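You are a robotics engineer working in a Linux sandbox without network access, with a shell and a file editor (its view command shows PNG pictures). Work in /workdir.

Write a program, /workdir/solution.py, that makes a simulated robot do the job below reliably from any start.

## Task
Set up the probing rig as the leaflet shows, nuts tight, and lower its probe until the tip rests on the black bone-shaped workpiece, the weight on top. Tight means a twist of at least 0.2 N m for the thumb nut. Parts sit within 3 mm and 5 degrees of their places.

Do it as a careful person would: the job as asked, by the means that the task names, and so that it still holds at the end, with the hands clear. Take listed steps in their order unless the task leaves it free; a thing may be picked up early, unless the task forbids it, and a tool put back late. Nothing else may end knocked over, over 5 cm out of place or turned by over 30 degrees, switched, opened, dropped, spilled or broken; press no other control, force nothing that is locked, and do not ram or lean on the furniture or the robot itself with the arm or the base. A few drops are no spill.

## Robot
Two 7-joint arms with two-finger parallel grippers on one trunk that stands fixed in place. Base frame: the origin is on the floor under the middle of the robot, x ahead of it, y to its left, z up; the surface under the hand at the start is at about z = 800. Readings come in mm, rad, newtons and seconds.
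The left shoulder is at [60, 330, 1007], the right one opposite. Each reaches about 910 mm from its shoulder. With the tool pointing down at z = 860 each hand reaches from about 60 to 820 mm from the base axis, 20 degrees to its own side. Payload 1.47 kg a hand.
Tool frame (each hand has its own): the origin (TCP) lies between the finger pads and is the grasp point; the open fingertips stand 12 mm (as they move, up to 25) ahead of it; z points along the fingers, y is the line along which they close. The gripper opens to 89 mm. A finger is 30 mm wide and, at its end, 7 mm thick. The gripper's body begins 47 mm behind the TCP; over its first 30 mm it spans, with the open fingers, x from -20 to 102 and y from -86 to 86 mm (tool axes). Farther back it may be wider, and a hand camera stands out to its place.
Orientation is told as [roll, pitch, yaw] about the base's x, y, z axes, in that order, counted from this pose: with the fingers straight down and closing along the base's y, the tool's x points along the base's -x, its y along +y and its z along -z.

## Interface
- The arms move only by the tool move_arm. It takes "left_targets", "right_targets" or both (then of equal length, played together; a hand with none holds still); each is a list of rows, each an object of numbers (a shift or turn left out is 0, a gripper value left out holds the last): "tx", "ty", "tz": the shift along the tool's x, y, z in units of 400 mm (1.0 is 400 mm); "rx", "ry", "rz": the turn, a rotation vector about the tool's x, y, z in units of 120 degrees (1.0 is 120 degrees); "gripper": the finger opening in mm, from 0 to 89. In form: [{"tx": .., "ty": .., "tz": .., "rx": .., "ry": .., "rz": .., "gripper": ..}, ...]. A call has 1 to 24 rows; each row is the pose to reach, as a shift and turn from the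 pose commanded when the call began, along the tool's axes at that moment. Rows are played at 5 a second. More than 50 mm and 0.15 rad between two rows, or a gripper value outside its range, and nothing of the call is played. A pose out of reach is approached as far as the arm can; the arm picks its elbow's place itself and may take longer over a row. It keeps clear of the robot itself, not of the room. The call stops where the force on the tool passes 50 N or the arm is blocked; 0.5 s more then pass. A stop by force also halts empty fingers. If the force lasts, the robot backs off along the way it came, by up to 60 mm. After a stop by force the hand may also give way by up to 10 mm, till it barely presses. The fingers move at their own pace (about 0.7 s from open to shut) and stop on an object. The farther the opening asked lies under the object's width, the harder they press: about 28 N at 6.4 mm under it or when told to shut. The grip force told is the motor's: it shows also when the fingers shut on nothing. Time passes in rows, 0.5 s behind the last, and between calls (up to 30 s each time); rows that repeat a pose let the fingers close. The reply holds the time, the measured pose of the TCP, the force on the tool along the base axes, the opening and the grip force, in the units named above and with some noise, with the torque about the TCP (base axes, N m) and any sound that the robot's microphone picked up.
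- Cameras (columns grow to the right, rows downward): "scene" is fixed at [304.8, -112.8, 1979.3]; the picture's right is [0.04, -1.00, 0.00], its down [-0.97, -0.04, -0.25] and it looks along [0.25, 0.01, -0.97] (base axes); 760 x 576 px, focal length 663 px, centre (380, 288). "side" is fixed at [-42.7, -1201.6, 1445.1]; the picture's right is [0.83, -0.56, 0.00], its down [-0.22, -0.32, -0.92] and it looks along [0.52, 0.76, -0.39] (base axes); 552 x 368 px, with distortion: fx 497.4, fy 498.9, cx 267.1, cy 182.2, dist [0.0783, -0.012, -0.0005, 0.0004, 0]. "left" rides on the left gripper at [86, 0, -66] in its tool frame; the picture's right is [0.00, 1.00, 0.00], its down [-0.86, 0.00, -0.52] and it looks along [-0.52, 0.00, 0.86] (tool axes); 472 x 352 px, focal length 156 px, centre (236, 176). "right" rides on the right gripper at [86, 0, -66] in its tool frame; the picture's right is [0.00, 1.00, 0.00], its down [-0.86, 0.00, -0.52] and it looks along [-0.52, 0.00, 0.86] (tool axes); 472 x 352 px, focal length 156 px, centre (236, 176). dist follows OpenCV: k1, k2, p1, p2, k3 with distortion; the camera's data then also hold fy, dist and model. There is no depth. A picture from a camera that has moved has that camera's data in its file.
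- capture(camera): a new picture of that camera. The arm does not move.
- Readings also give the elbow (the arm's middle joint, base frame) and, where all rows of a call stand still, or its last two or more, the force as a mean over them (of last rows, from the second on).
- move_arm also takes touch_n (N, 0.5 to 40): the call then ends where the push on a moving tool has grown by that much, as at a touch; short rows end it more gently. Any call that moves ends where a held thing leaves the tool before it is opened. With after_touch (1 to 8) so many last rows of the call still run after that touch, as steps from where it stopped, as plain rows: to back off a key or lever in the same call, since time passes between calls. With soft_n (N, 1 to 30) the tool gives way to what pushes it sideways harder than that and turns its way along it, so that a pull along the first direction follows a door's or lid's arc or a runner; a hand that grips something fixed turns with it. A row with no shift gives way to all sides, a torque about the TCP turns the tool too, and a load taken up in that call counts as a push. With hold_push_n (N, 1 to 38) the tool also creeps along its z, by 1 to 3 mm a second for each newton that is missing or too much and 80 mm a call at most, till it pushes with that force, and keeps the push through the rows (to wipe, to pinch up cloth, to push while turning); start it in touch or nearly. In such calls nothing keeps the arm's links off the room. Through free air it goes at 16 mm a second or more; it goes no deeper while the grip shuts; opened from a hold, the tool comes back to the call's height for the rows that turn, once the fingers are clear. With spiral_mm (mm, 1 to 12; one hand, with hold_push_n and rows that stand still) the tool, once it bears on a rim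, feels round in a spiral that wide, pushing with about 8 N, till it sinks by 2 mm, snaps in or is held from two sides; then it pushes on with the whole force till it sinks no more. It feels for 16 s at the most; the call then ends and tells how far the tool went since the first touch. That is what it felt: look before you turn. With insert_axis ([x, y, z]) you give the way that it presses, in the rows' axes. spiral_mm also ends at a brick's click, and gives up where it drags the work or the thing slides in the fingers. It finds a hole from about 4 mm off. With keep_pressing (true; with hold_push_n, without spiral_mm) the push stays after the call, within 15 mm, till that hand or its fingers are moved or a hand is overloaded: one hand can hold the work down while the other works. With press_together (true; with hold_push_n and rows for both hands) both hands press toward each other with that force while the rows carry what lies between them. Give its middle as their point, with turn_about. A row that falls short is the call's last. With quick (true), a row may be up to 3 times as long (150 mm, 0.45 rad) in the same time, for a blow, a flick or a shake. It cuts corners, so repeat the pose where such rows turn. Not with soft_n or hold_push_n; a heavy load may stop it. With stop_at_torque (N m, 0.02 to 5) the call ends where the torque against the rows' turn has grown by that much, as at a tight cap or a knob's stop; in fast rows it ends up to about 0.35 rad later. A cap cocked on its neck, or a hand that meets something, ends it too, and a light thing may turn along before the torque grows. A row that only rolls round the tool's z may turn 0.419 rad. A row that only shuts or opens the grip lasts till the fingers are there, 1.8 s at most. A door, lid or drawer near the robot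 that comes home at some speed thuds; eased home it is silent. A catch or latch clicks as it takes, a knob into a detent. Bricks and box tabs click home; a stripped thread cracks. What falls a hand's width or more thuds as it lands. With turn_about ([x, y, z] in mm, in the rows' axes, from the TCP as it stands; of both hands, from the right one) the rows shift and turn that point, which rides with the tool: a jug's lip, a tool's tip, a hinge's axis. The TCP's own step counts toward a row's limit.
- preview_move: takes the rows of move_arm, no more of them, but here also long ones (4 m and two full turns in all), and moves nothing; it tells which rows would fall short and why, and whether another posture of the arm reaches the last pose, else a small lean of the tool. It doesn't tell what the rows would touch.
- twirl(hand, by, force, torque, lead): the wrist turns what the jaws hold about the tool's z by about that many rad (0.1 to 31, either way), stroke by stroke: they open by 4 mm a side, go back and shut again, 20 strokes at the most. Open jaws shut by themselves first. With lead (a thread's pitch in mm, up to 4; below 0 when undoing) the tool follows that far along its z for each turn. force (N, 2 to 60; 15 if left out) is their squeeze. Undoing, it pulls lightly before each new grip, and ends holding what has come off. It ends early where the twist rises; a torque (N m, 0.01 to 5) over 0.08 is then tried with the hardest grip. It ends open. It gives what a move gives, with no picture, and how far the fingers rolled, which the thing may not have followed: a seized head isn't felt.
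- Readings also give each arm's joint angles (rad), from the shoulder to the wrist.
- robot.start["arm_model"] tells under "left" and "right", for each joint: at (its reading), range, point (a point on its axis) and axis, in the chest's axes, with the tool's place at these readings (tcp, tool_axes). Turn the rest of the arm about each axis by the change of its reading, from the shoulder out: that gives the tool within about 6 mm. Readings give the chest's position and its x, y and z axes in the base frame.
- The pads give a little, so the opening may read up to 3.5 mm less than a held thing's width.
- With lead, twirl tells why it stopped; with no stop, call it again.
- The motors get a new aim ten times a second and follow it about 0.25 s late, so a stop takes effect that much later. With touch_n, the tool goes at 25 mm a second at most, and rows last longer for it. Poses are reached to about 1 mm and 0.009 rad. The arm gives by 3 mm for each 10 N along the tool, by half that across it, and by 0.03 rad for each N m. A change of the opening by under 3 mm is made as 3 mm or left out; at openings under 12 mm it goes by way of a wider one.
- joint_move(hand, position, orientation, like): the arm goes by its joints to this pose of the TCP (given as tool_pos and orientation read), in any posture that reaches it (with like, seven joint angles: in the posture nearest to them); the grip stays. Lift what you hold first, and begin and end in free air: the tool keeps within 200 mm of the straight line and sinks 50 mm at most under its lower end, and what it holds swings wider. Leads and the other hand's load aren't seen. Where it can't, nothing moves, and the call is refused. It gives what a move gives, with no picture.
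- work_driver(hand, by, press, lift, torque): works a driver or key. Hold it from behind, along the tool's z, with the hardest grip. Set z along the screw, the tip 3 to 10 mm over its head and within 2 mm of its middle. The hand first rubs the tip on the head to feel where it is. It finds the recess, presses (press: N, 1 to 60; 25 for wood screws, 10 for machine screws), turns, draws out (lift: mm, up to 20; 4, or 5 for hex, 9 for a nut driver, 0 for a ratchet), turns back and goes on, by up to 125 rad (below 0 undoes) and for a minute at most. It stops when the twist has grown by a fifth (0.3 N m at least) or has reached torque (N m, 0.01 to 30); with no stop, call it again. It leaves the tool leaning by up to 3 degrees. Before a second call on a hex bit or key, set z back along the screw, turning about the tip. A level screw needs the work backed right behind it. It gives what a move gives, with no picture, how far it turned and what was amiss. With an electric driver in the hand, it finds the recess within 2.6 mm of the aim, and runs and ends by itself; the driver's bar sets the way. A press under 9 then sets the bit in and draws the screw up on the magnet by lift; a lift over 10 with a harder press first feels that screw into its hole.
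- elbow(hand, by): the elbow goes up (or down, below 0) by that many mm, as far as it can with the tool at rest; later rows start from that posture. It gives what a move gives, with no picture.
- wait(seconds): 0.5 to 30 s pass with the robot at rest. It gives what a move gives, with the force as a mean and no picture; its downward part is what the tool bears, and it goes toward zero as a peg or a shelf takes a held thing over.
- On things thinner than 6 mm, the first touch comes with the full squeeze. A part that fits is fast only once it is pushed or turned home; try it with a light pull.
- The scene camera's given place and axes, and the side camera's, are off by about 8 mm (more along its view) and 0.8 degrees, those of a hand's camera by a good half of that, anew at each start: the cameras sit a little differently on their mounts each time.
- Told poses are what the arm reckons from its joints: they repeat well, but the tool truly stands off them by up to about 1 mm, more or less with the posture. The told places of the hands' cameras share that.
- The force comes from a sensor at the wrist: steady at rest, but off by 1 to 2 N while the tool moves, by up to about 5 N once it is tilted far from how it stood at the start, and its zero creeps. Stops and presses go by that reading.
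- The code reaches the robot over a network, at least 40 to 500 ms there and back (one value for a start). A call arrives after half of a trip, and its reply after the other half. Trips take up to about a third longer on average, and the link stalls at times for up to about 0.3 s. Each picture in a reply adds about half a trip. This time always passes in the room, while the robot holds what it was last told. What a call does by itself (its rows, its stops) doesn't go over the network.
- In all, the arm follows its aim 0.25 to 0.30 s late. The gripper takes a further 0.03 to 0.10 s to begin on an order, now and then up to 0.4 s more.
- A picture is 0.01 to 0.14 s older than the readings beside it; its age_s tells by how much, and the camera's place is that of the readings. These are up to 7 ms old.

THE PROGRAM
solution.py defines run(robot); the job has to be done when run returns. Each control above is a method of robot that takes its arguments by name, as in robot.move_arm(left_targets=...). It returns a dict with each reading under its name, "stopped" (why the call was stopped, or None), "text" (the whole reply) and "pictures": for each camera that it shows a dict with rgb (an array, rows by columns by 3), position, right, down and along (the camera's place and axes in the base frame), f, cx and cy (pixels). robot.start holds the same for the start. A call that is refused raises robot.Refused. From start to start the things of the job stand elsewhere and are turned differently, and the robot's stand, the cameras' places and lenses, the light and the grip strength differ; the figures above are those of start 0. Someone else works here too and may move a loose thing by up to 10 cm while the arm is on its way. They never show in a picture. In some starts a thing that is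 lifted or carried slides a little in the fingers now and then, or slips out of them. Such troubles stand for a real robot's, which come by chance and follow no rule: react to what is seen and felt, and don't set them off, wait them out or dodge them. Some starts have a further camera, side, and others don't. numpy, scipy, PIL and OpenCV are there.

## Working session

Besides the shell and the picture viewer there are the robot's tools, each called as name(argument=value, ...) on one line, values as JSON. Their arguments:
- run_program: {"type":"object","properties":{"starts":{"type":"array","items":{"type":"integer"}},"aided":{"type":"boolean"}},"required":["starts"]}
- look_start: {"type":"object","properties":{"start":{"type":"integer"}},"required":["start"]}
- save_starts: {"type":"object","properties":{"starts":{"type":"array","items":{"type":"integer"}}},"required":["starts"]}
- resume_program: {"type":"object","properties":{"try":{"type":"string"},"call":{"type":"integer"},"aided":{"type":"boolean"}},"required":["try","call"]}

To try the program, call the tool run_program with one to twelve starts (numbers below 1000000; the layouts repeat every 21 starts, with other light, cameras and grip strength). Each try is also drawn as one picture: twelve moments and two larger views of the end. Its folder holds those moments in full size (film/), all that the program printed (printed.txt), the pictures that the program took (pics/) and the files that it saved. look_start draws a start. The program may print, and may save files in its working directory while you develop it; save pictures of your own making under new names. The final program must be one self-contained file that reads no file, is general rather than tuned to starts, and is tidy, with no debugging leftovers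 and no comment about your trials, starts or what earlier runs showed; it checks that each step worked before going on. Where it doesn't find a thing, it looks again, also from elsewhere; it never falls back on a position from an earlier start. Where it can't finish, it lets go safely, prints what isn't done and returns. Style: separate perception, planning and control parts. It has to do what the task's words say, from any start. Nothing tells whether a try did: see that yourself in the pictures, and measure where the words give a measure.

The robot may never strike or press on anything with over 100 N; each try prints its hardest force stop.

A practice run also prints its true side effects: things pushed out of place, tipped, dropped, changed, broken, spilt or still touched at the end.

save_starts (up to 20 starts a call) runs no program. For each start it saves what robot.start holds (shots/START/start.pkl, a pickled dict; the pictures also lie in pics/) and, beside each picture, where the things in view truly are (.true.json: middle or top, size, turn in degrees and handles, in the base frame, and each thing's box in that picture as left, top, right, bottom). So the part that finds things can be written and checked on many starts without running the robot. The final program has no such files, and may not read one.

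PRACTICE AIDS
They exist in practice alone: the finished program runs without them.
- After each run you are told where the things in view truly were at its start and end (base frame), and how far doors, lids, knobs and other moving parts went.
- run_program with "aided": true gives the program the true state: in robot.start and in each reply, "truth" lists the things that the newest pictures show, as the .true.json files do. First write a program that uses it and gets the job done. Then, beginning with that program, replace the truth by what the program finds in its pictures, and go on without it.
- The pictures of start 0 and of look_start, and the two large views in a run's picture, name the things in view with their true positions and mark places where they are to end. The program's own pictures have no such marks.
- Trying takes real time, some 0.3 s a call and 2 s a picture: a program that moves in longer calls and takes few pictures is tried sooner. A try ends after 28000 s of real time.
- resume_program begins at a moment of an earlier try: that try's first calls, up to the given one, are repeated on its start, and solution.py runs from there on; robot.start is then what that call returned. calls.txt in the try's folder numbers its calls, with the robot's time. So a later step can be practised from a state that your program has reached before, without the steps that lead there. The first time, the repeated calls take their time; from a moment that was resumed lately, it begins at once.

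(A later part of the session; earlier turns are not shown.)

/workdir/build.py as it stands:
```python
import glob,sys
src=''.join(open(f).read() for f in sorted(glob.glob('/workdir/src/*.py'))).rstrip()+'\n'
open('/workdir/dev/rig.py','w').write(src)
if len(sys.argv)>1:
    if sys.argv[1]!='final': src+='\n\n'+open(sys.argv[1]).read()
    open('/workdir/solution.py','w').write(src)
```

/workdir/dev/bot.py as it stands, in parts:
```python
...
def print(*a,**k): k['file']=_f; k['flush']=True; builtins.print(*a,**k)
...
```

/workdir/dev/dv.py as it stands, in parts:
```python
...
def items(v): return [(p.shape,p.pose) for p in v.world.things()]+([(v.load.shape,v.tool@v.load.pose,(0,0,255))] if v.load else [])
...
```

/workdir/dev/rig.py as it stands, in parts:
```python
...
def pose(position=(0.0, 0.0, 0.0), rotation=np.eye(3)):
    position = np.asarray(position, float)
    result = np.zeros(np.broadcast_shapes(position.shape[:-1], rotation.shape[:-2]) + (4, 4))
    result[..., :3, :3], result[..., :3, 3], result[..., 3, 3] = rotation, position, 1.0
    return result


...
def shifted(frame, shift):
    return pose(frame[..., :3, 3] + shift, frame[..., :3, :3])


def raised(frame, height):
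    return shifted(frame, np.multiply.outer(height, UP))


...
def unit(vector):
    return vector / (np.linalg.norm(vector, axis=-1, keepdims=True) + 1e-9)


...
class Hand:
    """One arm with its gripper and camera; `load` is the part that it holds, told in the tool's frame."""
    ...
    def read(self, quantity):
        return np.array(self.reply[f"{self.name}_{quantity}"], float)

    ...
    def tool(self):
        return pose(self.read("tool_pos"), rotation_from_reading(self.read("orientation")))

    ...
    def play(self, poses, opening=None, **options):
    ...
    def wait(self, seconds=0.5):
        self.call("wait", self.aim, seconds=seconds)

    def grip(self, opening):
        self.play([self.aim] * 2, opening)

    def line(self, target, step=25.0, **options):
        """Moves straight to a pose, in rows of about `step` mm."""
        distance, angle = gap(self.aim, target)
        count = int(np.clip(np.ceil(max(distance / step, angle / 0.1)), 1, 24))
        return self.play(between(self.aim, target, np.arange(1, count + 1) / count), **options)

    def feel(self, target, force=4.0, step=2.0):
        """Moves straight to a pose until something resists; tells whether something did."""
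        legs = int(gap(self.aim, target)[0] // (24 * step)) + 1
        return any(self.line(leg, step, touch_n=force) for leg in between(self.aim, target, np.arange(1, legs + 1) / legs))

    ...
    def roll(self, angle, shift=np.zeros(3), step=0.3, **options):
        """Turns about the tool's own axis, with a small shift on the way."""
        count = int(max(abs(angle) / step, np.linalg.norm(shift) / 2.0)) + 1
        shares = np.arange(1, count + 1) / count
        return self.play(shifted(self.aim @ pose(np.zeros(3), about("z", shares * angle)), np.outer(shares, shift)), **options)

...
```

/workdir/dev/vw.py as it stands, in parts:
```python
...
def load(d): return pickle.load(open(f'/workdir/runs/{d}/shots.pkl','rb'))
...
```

View /workdir/pics/a.png

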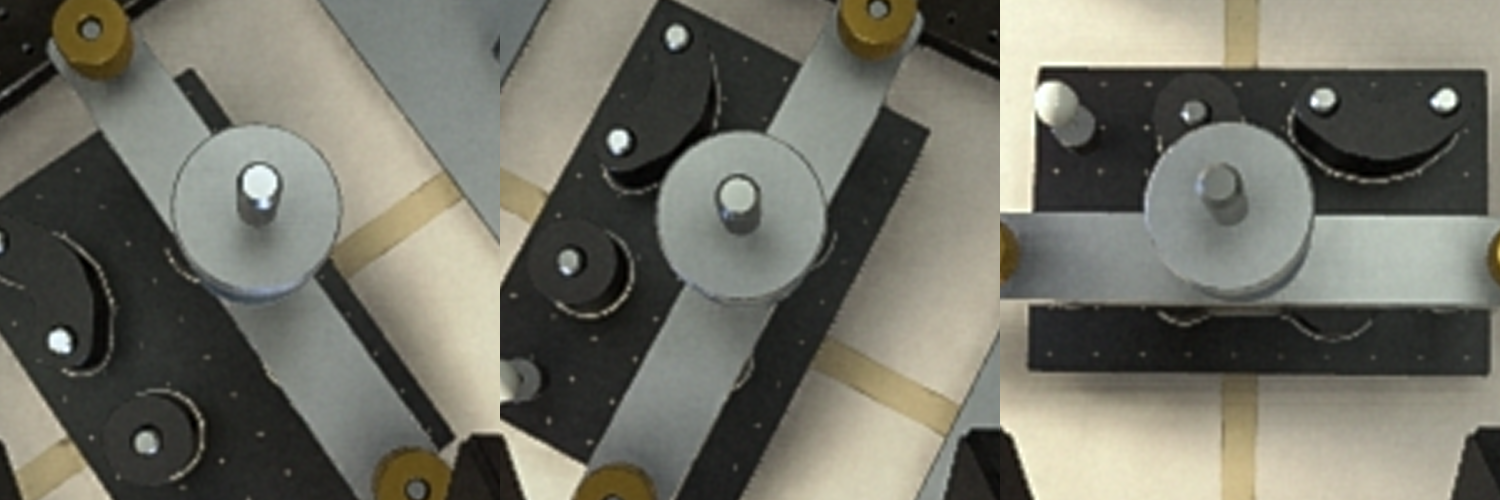

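```bash
cd /workdir && cat > dev/exp.py <<'X'
import pickle
np.set_printoptions(precision=1,suppress=True,linewidth=220)
def run(robot):
    drag=robot.start['left_tool_pos'][0]>650
    st=pickle.load(open('/workdir/runs/021_start7/dbg/step09.pkl' if drag else '/workdir/runs/021_start10/dbg/step15.pkl','rb')); start=dict(st['start']); start.update({k:v for k,v in robot.start.items() if k not in('pictures','arm_model')})
    class Rec:
        Refused=robot.Refused
        def __getattr__(s,n): return getattr(robot,n)
    Rec.start=start
    h=Hand(Rec(),'left' if drag else 'right')
    def tr(names):
        T={t['name']:t for t in h.reply.get('truth') or []}
        return ' '.join(f"{n.split()[-1]} {T[n]['centre']} t{T[n].get('tilt')} y{T[n].get('yaw') if drag else ''}" for n in names if n in T).replace('.0','')
    if drag:
        robot.capture(camera='left'); d=unit(np.array([-50.,24,0]))
        for k in range(9):
            r=h.play([shifted(h.aim,d*2),shifted(h.aim,d*4),shifted(h.aim,d*6)]); h.aim=shifted(h.tool,0) if r else h.aim
            print(h.tool[:3,3],h.read('contact_force'),np.array(h.read('wrist_torque'))*10,str(r)[:40],tr(['probing base']))
        return
    robot.capture(camera='right')
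    def rep(tag): print(tag,h.tool[:3,3],'w%.1f'%h.opening,h.read('contact_force'),tr(['guide bush','plunger probe']))
    h.wait(); rep('start'); C=pose([578.3,-63,968.],h.aim[:3,:3]); h.line(C)
    for ang in (0,np.pi/2,-np.pi/2):
        if ang: h.roll(ang)
        h.grip(0); rep('shut'); h.line(raised(h.aim,8),2); rep('up'); h.feel(raised(h.aim,-12),1.,1.); rep('down'); h.grip(45); rep('open'); h.wait(5); rep('wait'); h.grip(70); h.line(pose(C[:3,3],h.aim[:3,:3]))
X
python3 build.py dev/exp.py; grep -n "^ *47[345]\b" runs/021_start7/calls.txt | cut -c1-150
```

```text
473:473 694.7 s move_arm
474:474 697.5 s move_arm
475:475 700.7 s move_arm
```

resume_program(try="021_start10", call=779, aided=true)

```text
start 10: the program ran to its end; ended at 1482 s after 26 calls; force stops 0; side effects: none; picture: runs/022_start10/film.png
truly, at the start (base frame, mm): probing base middle [578.0, -23.0, 858.0], turned 180.0 degrees; locating dowel middle [724.0, 259.0, 821.0], turned -112.0 degrees; locating dowel middle [531.0, 403.0, 827.0], turned 3.0 degrees; locating dowel middle [508.0, 304.0, 827.0], turned -71.0 degrees; locating dowel middle [506.0, 131.0, 827.0], turned 155.0 degrees; locating dowel middle [484.0, 205.0, 806.0], turned -105.0 degrees; bone-shaped workpiece middle [617.0, 390.0, 819.0], turned -143.0 degrees; bowed workpiece middle [678.0, 185.0, 819.0], turned -90.0 degrees; round workpiece middle [582.0, 187.0, 819.0], turned 158.0 degrees; datum ball middle [597.0, 253.0, 834.0], turned 8.0 degrees; bridge column middle [493.0, -486.0, 836.0], turned 1.0 degrees; bridge column middle [446.0, -251.0, 811.0], turned -92.0 degrees; probe bridge middle [685.0, -335.0, 822.0], turned -90.0 degrees; guide bush middle [586.0, -209.0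, 818.0], turned 29.0 degrees; plunger probe middle [598.0, -318.0, 827.0], turned 126.0 degrees; probe weight middle [511.0, -362.0, 813.0], turned -99.0 degrees
truly, at the end (base frame, mm): probing base middle [578.0, -23.0, 858.0], turned 180.0 degrees; locating dowel middle [671.0, 28.0, 827.0], turned -141.0 degrees; locating dowel middle [538.0, -63.0, 827.0], turned -42.0 degrees; locating dowel middle [618.0, -63.0, 827.0], turned 139.0 degrees; locating dowel middle [611.0, 28.0, 827.0], turned 141.0 degrees; locating dowel middle [547.0, 22.0, 827.0], turned -47.0 degrees; bone-shaped workpiece middle [582.0, -64.0, 831.0], turned -180.0 degrees; bowed workpiece middle [641.0, 21.0, 831.0], turned -180.0 degrees; round workpiece middle [547.0, 22.0, 831.0], turned -172.0 degrees; datum ball middle [480.0, 22.0, 835.0], turned -21.0 degrees; bridge column middle [677.0, -64.0, 854.0], turned 46.0 degrees; bridge column middle [478.0, -63.0, 854.0], turned 90.0 degrees; probe bridge middle [578.0, -63.0, 896.0], turned 0.0 degrees; guide bush middle [579.0, -63.0, 903.0], turned 46.0 degrees; plunger probe middle [579.0, -62.0, 917.0], turned 176.0 degrees; probe weight middle [511.0, -362.0, 813.0], turned -99.0 degrees
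start [578.5 -61.7 968.1] w88.0 [-0.8  0.9  0.2] bush [578, -63, 904] t2 y probe [578, -64, 917] t2 y
shut [577.7 -63.1 967.8] w41.2 [-0.8  0.8  0. ] bush [579, -63, 903] t0 y probe [578, -63, 917] t2 y
up [577.8 -63.  975.3] w41.2 [-0.6  1.  -1.9] bush [579, -63, 903] t0 y probe [578, -63, 925] t2 y
down [578.1 -62.9 967.7] w41.2 [-0.9  1.   0. ] bush [579, -63, 903] t0 y probe [579, -63, 917] t2 y
open [578.1 -62.9 967.7] w44.4 [-0.9  1.1 -0.2] bush [578, -63, 904] t3 y probe [577, -64, 917] t3 y
wait [578.1 -62.9 967.7] w44.4 [-0.6  1.   0.1] bush [578, -63, 904] t3 y probe [577, -64, 917] t3 y
shut [578.4 -63.3 968.5] w41.2 [-1.   1.1 -0.1] bush [578, -63, 903] t0 y probe [578, -62, 917] t0 y
up [578.  -63.3 976.1] w41.2 [-1.   1.2 -1.6] bush [578, -62, 903] t0 y probe [577, -63, 925] t0 y
down [578.2 -63.5 968.6] w41.2 [-0.6  0.8 -1.7] bush [578, -62, 903] t0 y probe [578, -63, 918] t0 y
open [578.5 -63.3 968.8] w44.4 [-0.9  0.7  0.1] bush [579, -63, 904] t0 y probe [579, -63, 917] t1 y
wait [578.4 -63.4 968.7] w44.4 [-0.7  0.7  0.1] bush [579, -63, 904] t0 y probe [579, -63, 917] t1 y
shut [578.5 -62.5 967.9] w41.2 [-1.1  1.2  0.1] bush [578, -62, 903] t0 y probe [579, -62, 917] t1 y
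up [578.7 -62.7 976.1] w41.2 [-0.9  0.9 -1.8] bush [579, -63, 903] t0 y probe [579, -63, 926] t1 y
down [578.9 -62.9 968. ] w41.2 [-0.8  1.1 -0.3] bush [579, -63, 904] t0 y probe [579, -62, 917] t1 y
open [578.9 -62.8 968. ] w44.4 [-0.7  0.7 -0.1] bush [579, -63, 903] t0 y probe [579, -62, 917] t1 y
wait [578.9 -62.8 968. ] w44.4 [-0.7  0.8 -0.1] bush [579, -63, 903] t0 y probe [579, -62, 917] t1 y
```

resume_program(try="021_start7", call=474, aided=true)

```text
start 7: the program ran to its end; ended at 709 s after 10 calls; force stops 0; side effects: rig plate is still touched; picture: runs/023_start7/film.png
truly, at the start (base frame, mm): probing base middle [624.0, 58.0, 858.0], turned 177.0 degrees; locating dowel middle [734.0, 328.0, 827.0], turned 58.0 degrees; locating dowel middle [664.0, 494.0, 827.0], turned -5.0 degrees; locating dowel middle [598.0, 464.0, 821.0], turned -150.0 degrees; locating dowel middle [670.0, 409.0, 827.0], turned 143.0 degrees; locating dowel middle [606.0, 304.0, 827.0], turned 37.0 degrees; bone-shaped workpiece middle [830.0, 476.0, 817.0], turned 60.0 degrees; bowed workpiece middle [778.0, 285.0, 819.0], turned -90.0 degrees; round workpiece middle [705.0, 270.0, 819.0], turned -90.0 degrees; datum ball middle [638.0, 183.0, 811.0], turned 11.0 degrees; bridge column middle [660.0, -181.0, 842.0], turned 91.0 degrees; bridge column middle [734.0, -321.0, 842.0], turned -96.0 degrees; probe bridge middle [792.0, -303.0, 822.0], turned -90.0 degrees; guide bush middle [697.0, -221.0, 819.0], turned -89.0 degrees; plunger probe middle [711.0, -68.0, 821.0], turned 71.0 degrees; probe weight middle [729.0, -389.0, 811.0], turned 105.0 degrees
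truly, at the end (base frame, mm): probing base middle [593.0, 74.0, 858.0], turned 177.0 degrees; locating dowel middle [688.0, 121.0, 827.0], turned 65.0 degrees; locating dowel middle [564.0, 120.0, 827.0], turned -49.0 degrees; locating dowel middle [631.0, 32.0, 827.0], turned 46.0 degrees; locating dowel middle [628.0, 124.0, 827.0], turned 132.0 degrees; locating dowel middle [551.0, 36.0, 827.0], turned 8.0 degrees; bone-shaped workpiece middle [595.0, 33.0, 831.0], turned 178.0 degrees; bowed workpiece middle [658.0, 115.0, 831.0], turned 177.0 degrees; round workpiece middle [564.0, 120.0, 831.0], turned -104.0 degrees; datum ball middle [498.0, 124.0, 835.0], turned -94.0 degrees; bridge column middle [660.0, -181.0, 842.0], turned 91.0 degrees; bridge column middle [734.0, -321.0, 842.0], turned -96.0 degrees; probe bridge middle [792.0, -303.0, 822.0], turned -90.0 degrees; guide bush middle [697.0, -221.0, 819.0], turned -89.0 degrees; plunger probe middle [711.0, -68.0, 821.0], turned 71.0 degrees; probe weight middle [729.0, -389.0, 811.0], turned 105.0 degrees
[690.1  27.7 888.1] [-0.5  0.7  0.2] [-1.  -0.7  0. ] None base [624, 58, 858] t0 y177
[687.3  28.9 887.6] [12.2 -5.8 -2. ] [1.8 4.1 0. ] None base [624, 58, 858] t0 y177
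[685.7  29.6 888.2] [ 27.5 -12.6  -4.9] [3.7 9.1 0.1] None base [623, 58, 858] t0 y177
[680.1  31.9 888.3] [ 26.7 -12.4  -4.6] [3.9 8.5 0.1] None base [618, 61, 858] t0 y177
[675.5  34.3 889. ] [ 28.1 -13.3  -4.2] [4.  8.  0.4] None base [613, 64, 858] t0 y177
[670.1  36.5 889.4] [ 28.  -13.2  -4.2] [ 3.3  8.9 -0.3] None base [608, 66, 858] t0 y177
[664.6  39.3 889.7] [ 27.8 -13.2  -4.4] [ 3.7  8.8 -0.3] None base [603, 69, 858] t0 y177
[659.4  41.5 890. ] [ 26.6 -12.5  -4. ] [ 3.3  7.7 -0.2] None base [597, 72, 858] t0 y177
[654.9  44.1 890.1] [ 28.2 -13.2  -3.4] [ 3.8  8.  -0.2] None base [593, 74, 858] t0 y177
```

```bash
cd /workdir && python3 lg.py 021_start9 867 896 | cut -c1-170; python3 lg.py 021_start9 984 996| cut -c1-170;  python3 lg.py 021_start9 1084 1092| cut -c1-170; python3 lg.py 021_start9 1090 1140 | grep -c STOP
```

```text
##### runs/021_start9
867 fit _fit_base base p sup 0.86 seen 759 moved [-0.1 0.3 -0] [0 -0 -1] TRUTH [-0.1 0.3] yaw -97.12/-97.0
867 fit fit_mounted guide sup 0.61 seen 367 moved [-0.3 0.1 -0.7] [-19 29 0] TRUTH [-0.6 0.6 -0.2] tilt 2.0/0
867 === STEP 15 probe
867 PLAN probe [621 -87 830] tilt 100 sup 0.53 R cost 4.3 grasp 0.42 lean -33>85 direct [686 54 844] 0
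868 r m 2 at [681.7 51 984] err [-0.5 0 -0.3] [2 1 1] F [-0.6 -0.6 -0.5] w54.0 
872 fit follow_part probe sup 0.28 seen 423 moved [-1.3 0.4 -0.1] [-0 0 12] TRUTH [-5.6 -1.8 7.9] tilt 100.1/94
872 fit follow_part probe sup 0.34 seen 419 moved [0.1 0.4 -0] [2 2 13] TRUTH [-3.6 2.1 7.8] tilt 100.0/94
873 r m 8 t8.0 at [608 -91.6 898.2] err [-0.6 -0.3 0.3] [-0 -2 2] F [-1.4 -0.8 -0.4] w54.0 
875 fit follow_part probe sup 0.36 seen 903 moved [-0.1 -0.8 -0.3] [6 7 9] TRUTH [-3.4 1.5 7.1] tilt 99.4/94
876 r m 1 t8.0 at [608.6 -92.5 898.2] err [-0.1 -0.1 0.4] [-4 -0 2] F [-1.1 -0.3 -0.3] w54.0 
877 r m 13 t4.0 at [608.6 -92.7 872.8] err [-0.1 -0.3 0.4] [-4 -0 2] F [-1 -0.2 -0.1] w54.0 
878 r m 13 t4.0 at [608.7 -92.3 847.5] err [0 0.1 0.4] [-4 -0 2] F [-1.2 -0.2 -0.5] w54.0 
879 r m 2 at [608.4 -92.6 847.2] err [-0.3 -0.2 0.1] [-4 -0 -0] F [-1.4 -0.5 -0.4] w42.0 
880 r m 12 t12.0 at [609 -92.1 903.4] err [0.3 0.3 0.3] [-5 1 -1] F [-1 0 -2.5] w42.0 
885 r m 5 t8.0 at [668.5 43.5 1050.1] err [0.4 0.1 -0.6] [3 0 2] F [-2.8 2.6 -3.9] w42.0 
887 load TRUTH [2.3 2.2 4.5] tilt 0.2/6
887 fit _fit_base base p sup 0.52 seen 125 moved [0.6 0.4 0] [0 -0 -2] TRUTH [0.5 0.6] yaw -97.23/-97.0
887 fit fit_mounted guide sup 0.69 seen 265 moved [0.4 0.2 -0] [0 -0 0] TRUTH [-0.3 0.8 -0.3] tilt 2.0/0
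888 r m 2 t8.0 at [668.7 43.3 1042.4] err [0.5 -0.2 -0.2] [3 0 1] F [-2.6 2.6 -3.8] w42.0 
889 r m 4 t4.0 at [668.4 43.5 1035.2] err [0.2 0 0.6] [3 0 1] F [-2.5 2.4 -3.1] w41.6 
890 r m 20 t3.0 at [668.3 43.4 1035.1] err [0.1 -0.1 40.2] [4 -2 1] F [-2.2 2.7 -1.7] w41.6 STOP touch 
891 r m 1 at [668.4 43.4 1038.2] err [0.1 0 -0.9] [-1 2 2] F [-2.4 2.5 -4] w41.6 
892 r m 3 t4.0 at [669.6 43 1035.2] err [0.1 -0.5 0.6] [-6 1 2] F [-2.5 2.8 -3.3] w41.6 
893 r m 20 t3.0 at [669.4 42.9 1035.1] err [-0.1 -0.6 40.2] [-6 0 -1] F [-2.4 2.6 -1.7] w41.6 STOP touch 
894 r m 1 at [669.4 42.9 1038.3] err [0 0 -0.8] [-0 2 2] F [-2.3 2.4 -4.2] w41.6 
895 r m 3 t4.0 at [668.5 44.5 1035.1] err [-0.4 -0.1 0.5] [2 1 2] F [-2.9 2.4 -3] w41.6 
896 r m 20 t3.0 at [668.4 44.4 1035] err [-0.5 -0.2 40.1] [2 -0 2] F [-2.5 2.4 -2] w41.6 STOP touch 
##### runs/021_start9
988 r m 5 t8.0 at [676.1 47.6 1056.6] err [0.1 -0.4 0] [-1 -1 -2] F [-1.2 0.4 -2.7] w41.6 
990 fit follow_load probe sup 0.66 seen 115 moved [-0.5 0.1 0.3] [0 -2 0] TRUTH [-721.1 -53.9 -962.6] tilt 129.4/0
990 NOTE slid [1.7 0.9 -6.4] 78
990 load TRUTH [3.6 2.2 -3.7] tilt 4.4/0
990 fit _fit_base base p sup 0.73 seen 152 moved [0.1 -0.4 -0] [-0 -0 5] TRUTH [0.4 -0.1] yaw -96.84/-97.0
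990 fit fit_mounted guide sup 0.00 seen 0 moved [0 0 0] [0 0 0] TRUTH [-0 -0.1 -0.3] tilt 2.0/0
991 r m 1 t8.0 at [675.2 47.2 1056.2] err [-0.2 -0.6 0.2] [-1 -4 -1] F [-1.2 0.6 -2.5] w41.6 
992 r m 4 t4.0 at [675.5 47.5 1047.4] err [0.1 -0.3 -0.6] [-1 -4 -1] F [-1.5 0.3 -2.8] w41.6 
993 r m 20 t3.0 at [675.3 47.4 1039.9] err [-0.1 -0.4 31.6] [0 -5 1] F [-0.6 0.4 -1] w41.6 STOP touch 
994 r m 1 at [675.5 47.6 1043] err [0.2 0.2 -0.9] [-1 2 -2] F [-1.2 0.7 -2.9] w41.6 
995 r m 3 t4.0 at [677.8 48 1047.9] err [1.1 0.2 -0.1] [-0 5 -2] F [-1.2 0.1 -2.6] w41.6 
996 r m 20 t3.0 at [677.2 48.7 1039.8] err [0.5 0.9 31.5] [-0 5 0] F [-1.1 0.8 -0.8] w41.6 STOP touch 
##### runs/021_start9
1086 r m 5 t8.0 at [675.9 60 1056.3] err [0 0 -0.3] [1 -1 -0] F [-3.3 -1.6 -1.8] w41.2 
1088 fit follow_load probe sup 0.71 seen 129 moved [0.1 -0.2 0.2] [-0 -10 -0] TRUTH [-719.4 -54.2 -966.1] tilt 129.0/0
1088 NOTE slid [2.4 -1.1 -4.7] 70
1088 load TRUTH [4.2 -2.1 -5.1] tilt 4.0/0
1088 fit _fit_base base p sup 0.56 seen 130 moved [0.6 0.2 -0] [0 -0 3] TRUTH [0.9 0.5] yaw -96.94/-97.0
1088 fit fit_mounted guide sup 0.00 seen 0 moved [0 0 0] [0 0 0] TRUTH [-0 -0.1 -0.3] tilt 2.0/0
1089 r m 1 t8.0 at [674.3 61.1 1054.6] err [-0 0.5 0.3] [0 2 1] F [-2.5 -1.8 -1.7] w41.2 
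1090 r m 4 t4.0 at [674.7 60.7 1047.1] err [0.4 0.1 0.8] [-2 0 1] F [-2.5 -1.6 -1.6] w41.2 
1091 r m 20 t3.0 at [674.7 60.6 1036.8] err [0.4 -0 30.3] [-1 -0 0] F [-2.4 -1.7 0.5] w41.2 STOP touch 
1092 r m 1 at [674.7 60.6 1040.5] err [0 0 -0.3] [-0 2 -1] F [-2.5 -1.7 -1.4] w41.2 
16
```

```bash
cd /workdir && ls && wc -l src/* && cat build.py
```

```text
build.py
cfg.json
dev
lg.py
mont.py
pics
runs
shots
solution.py
src
src_old_1
src_old_2
src_old_3
start0
summ.py
   197 src/a_geometry.py
   375 src/b_shapes.py
   737 src/c_perception.py
   541 src/d_planning.py
   267 src/e_control.py
   396 src/f_job.py
  2513 total
import glob,sys
src=''.join(open(f).read() for f in sorted(glob.glob('/workdir/src/*.py'))).rstrip()+'\n'
open('/workdir/dev/rig.py','w').write(src)
if len(sys.argv)>1:
    if sys.argv[1]!='final': src+='\n\n'+open(sys.argv[1]).read()
    open('/workdir/solution.py','w').write(src)
```

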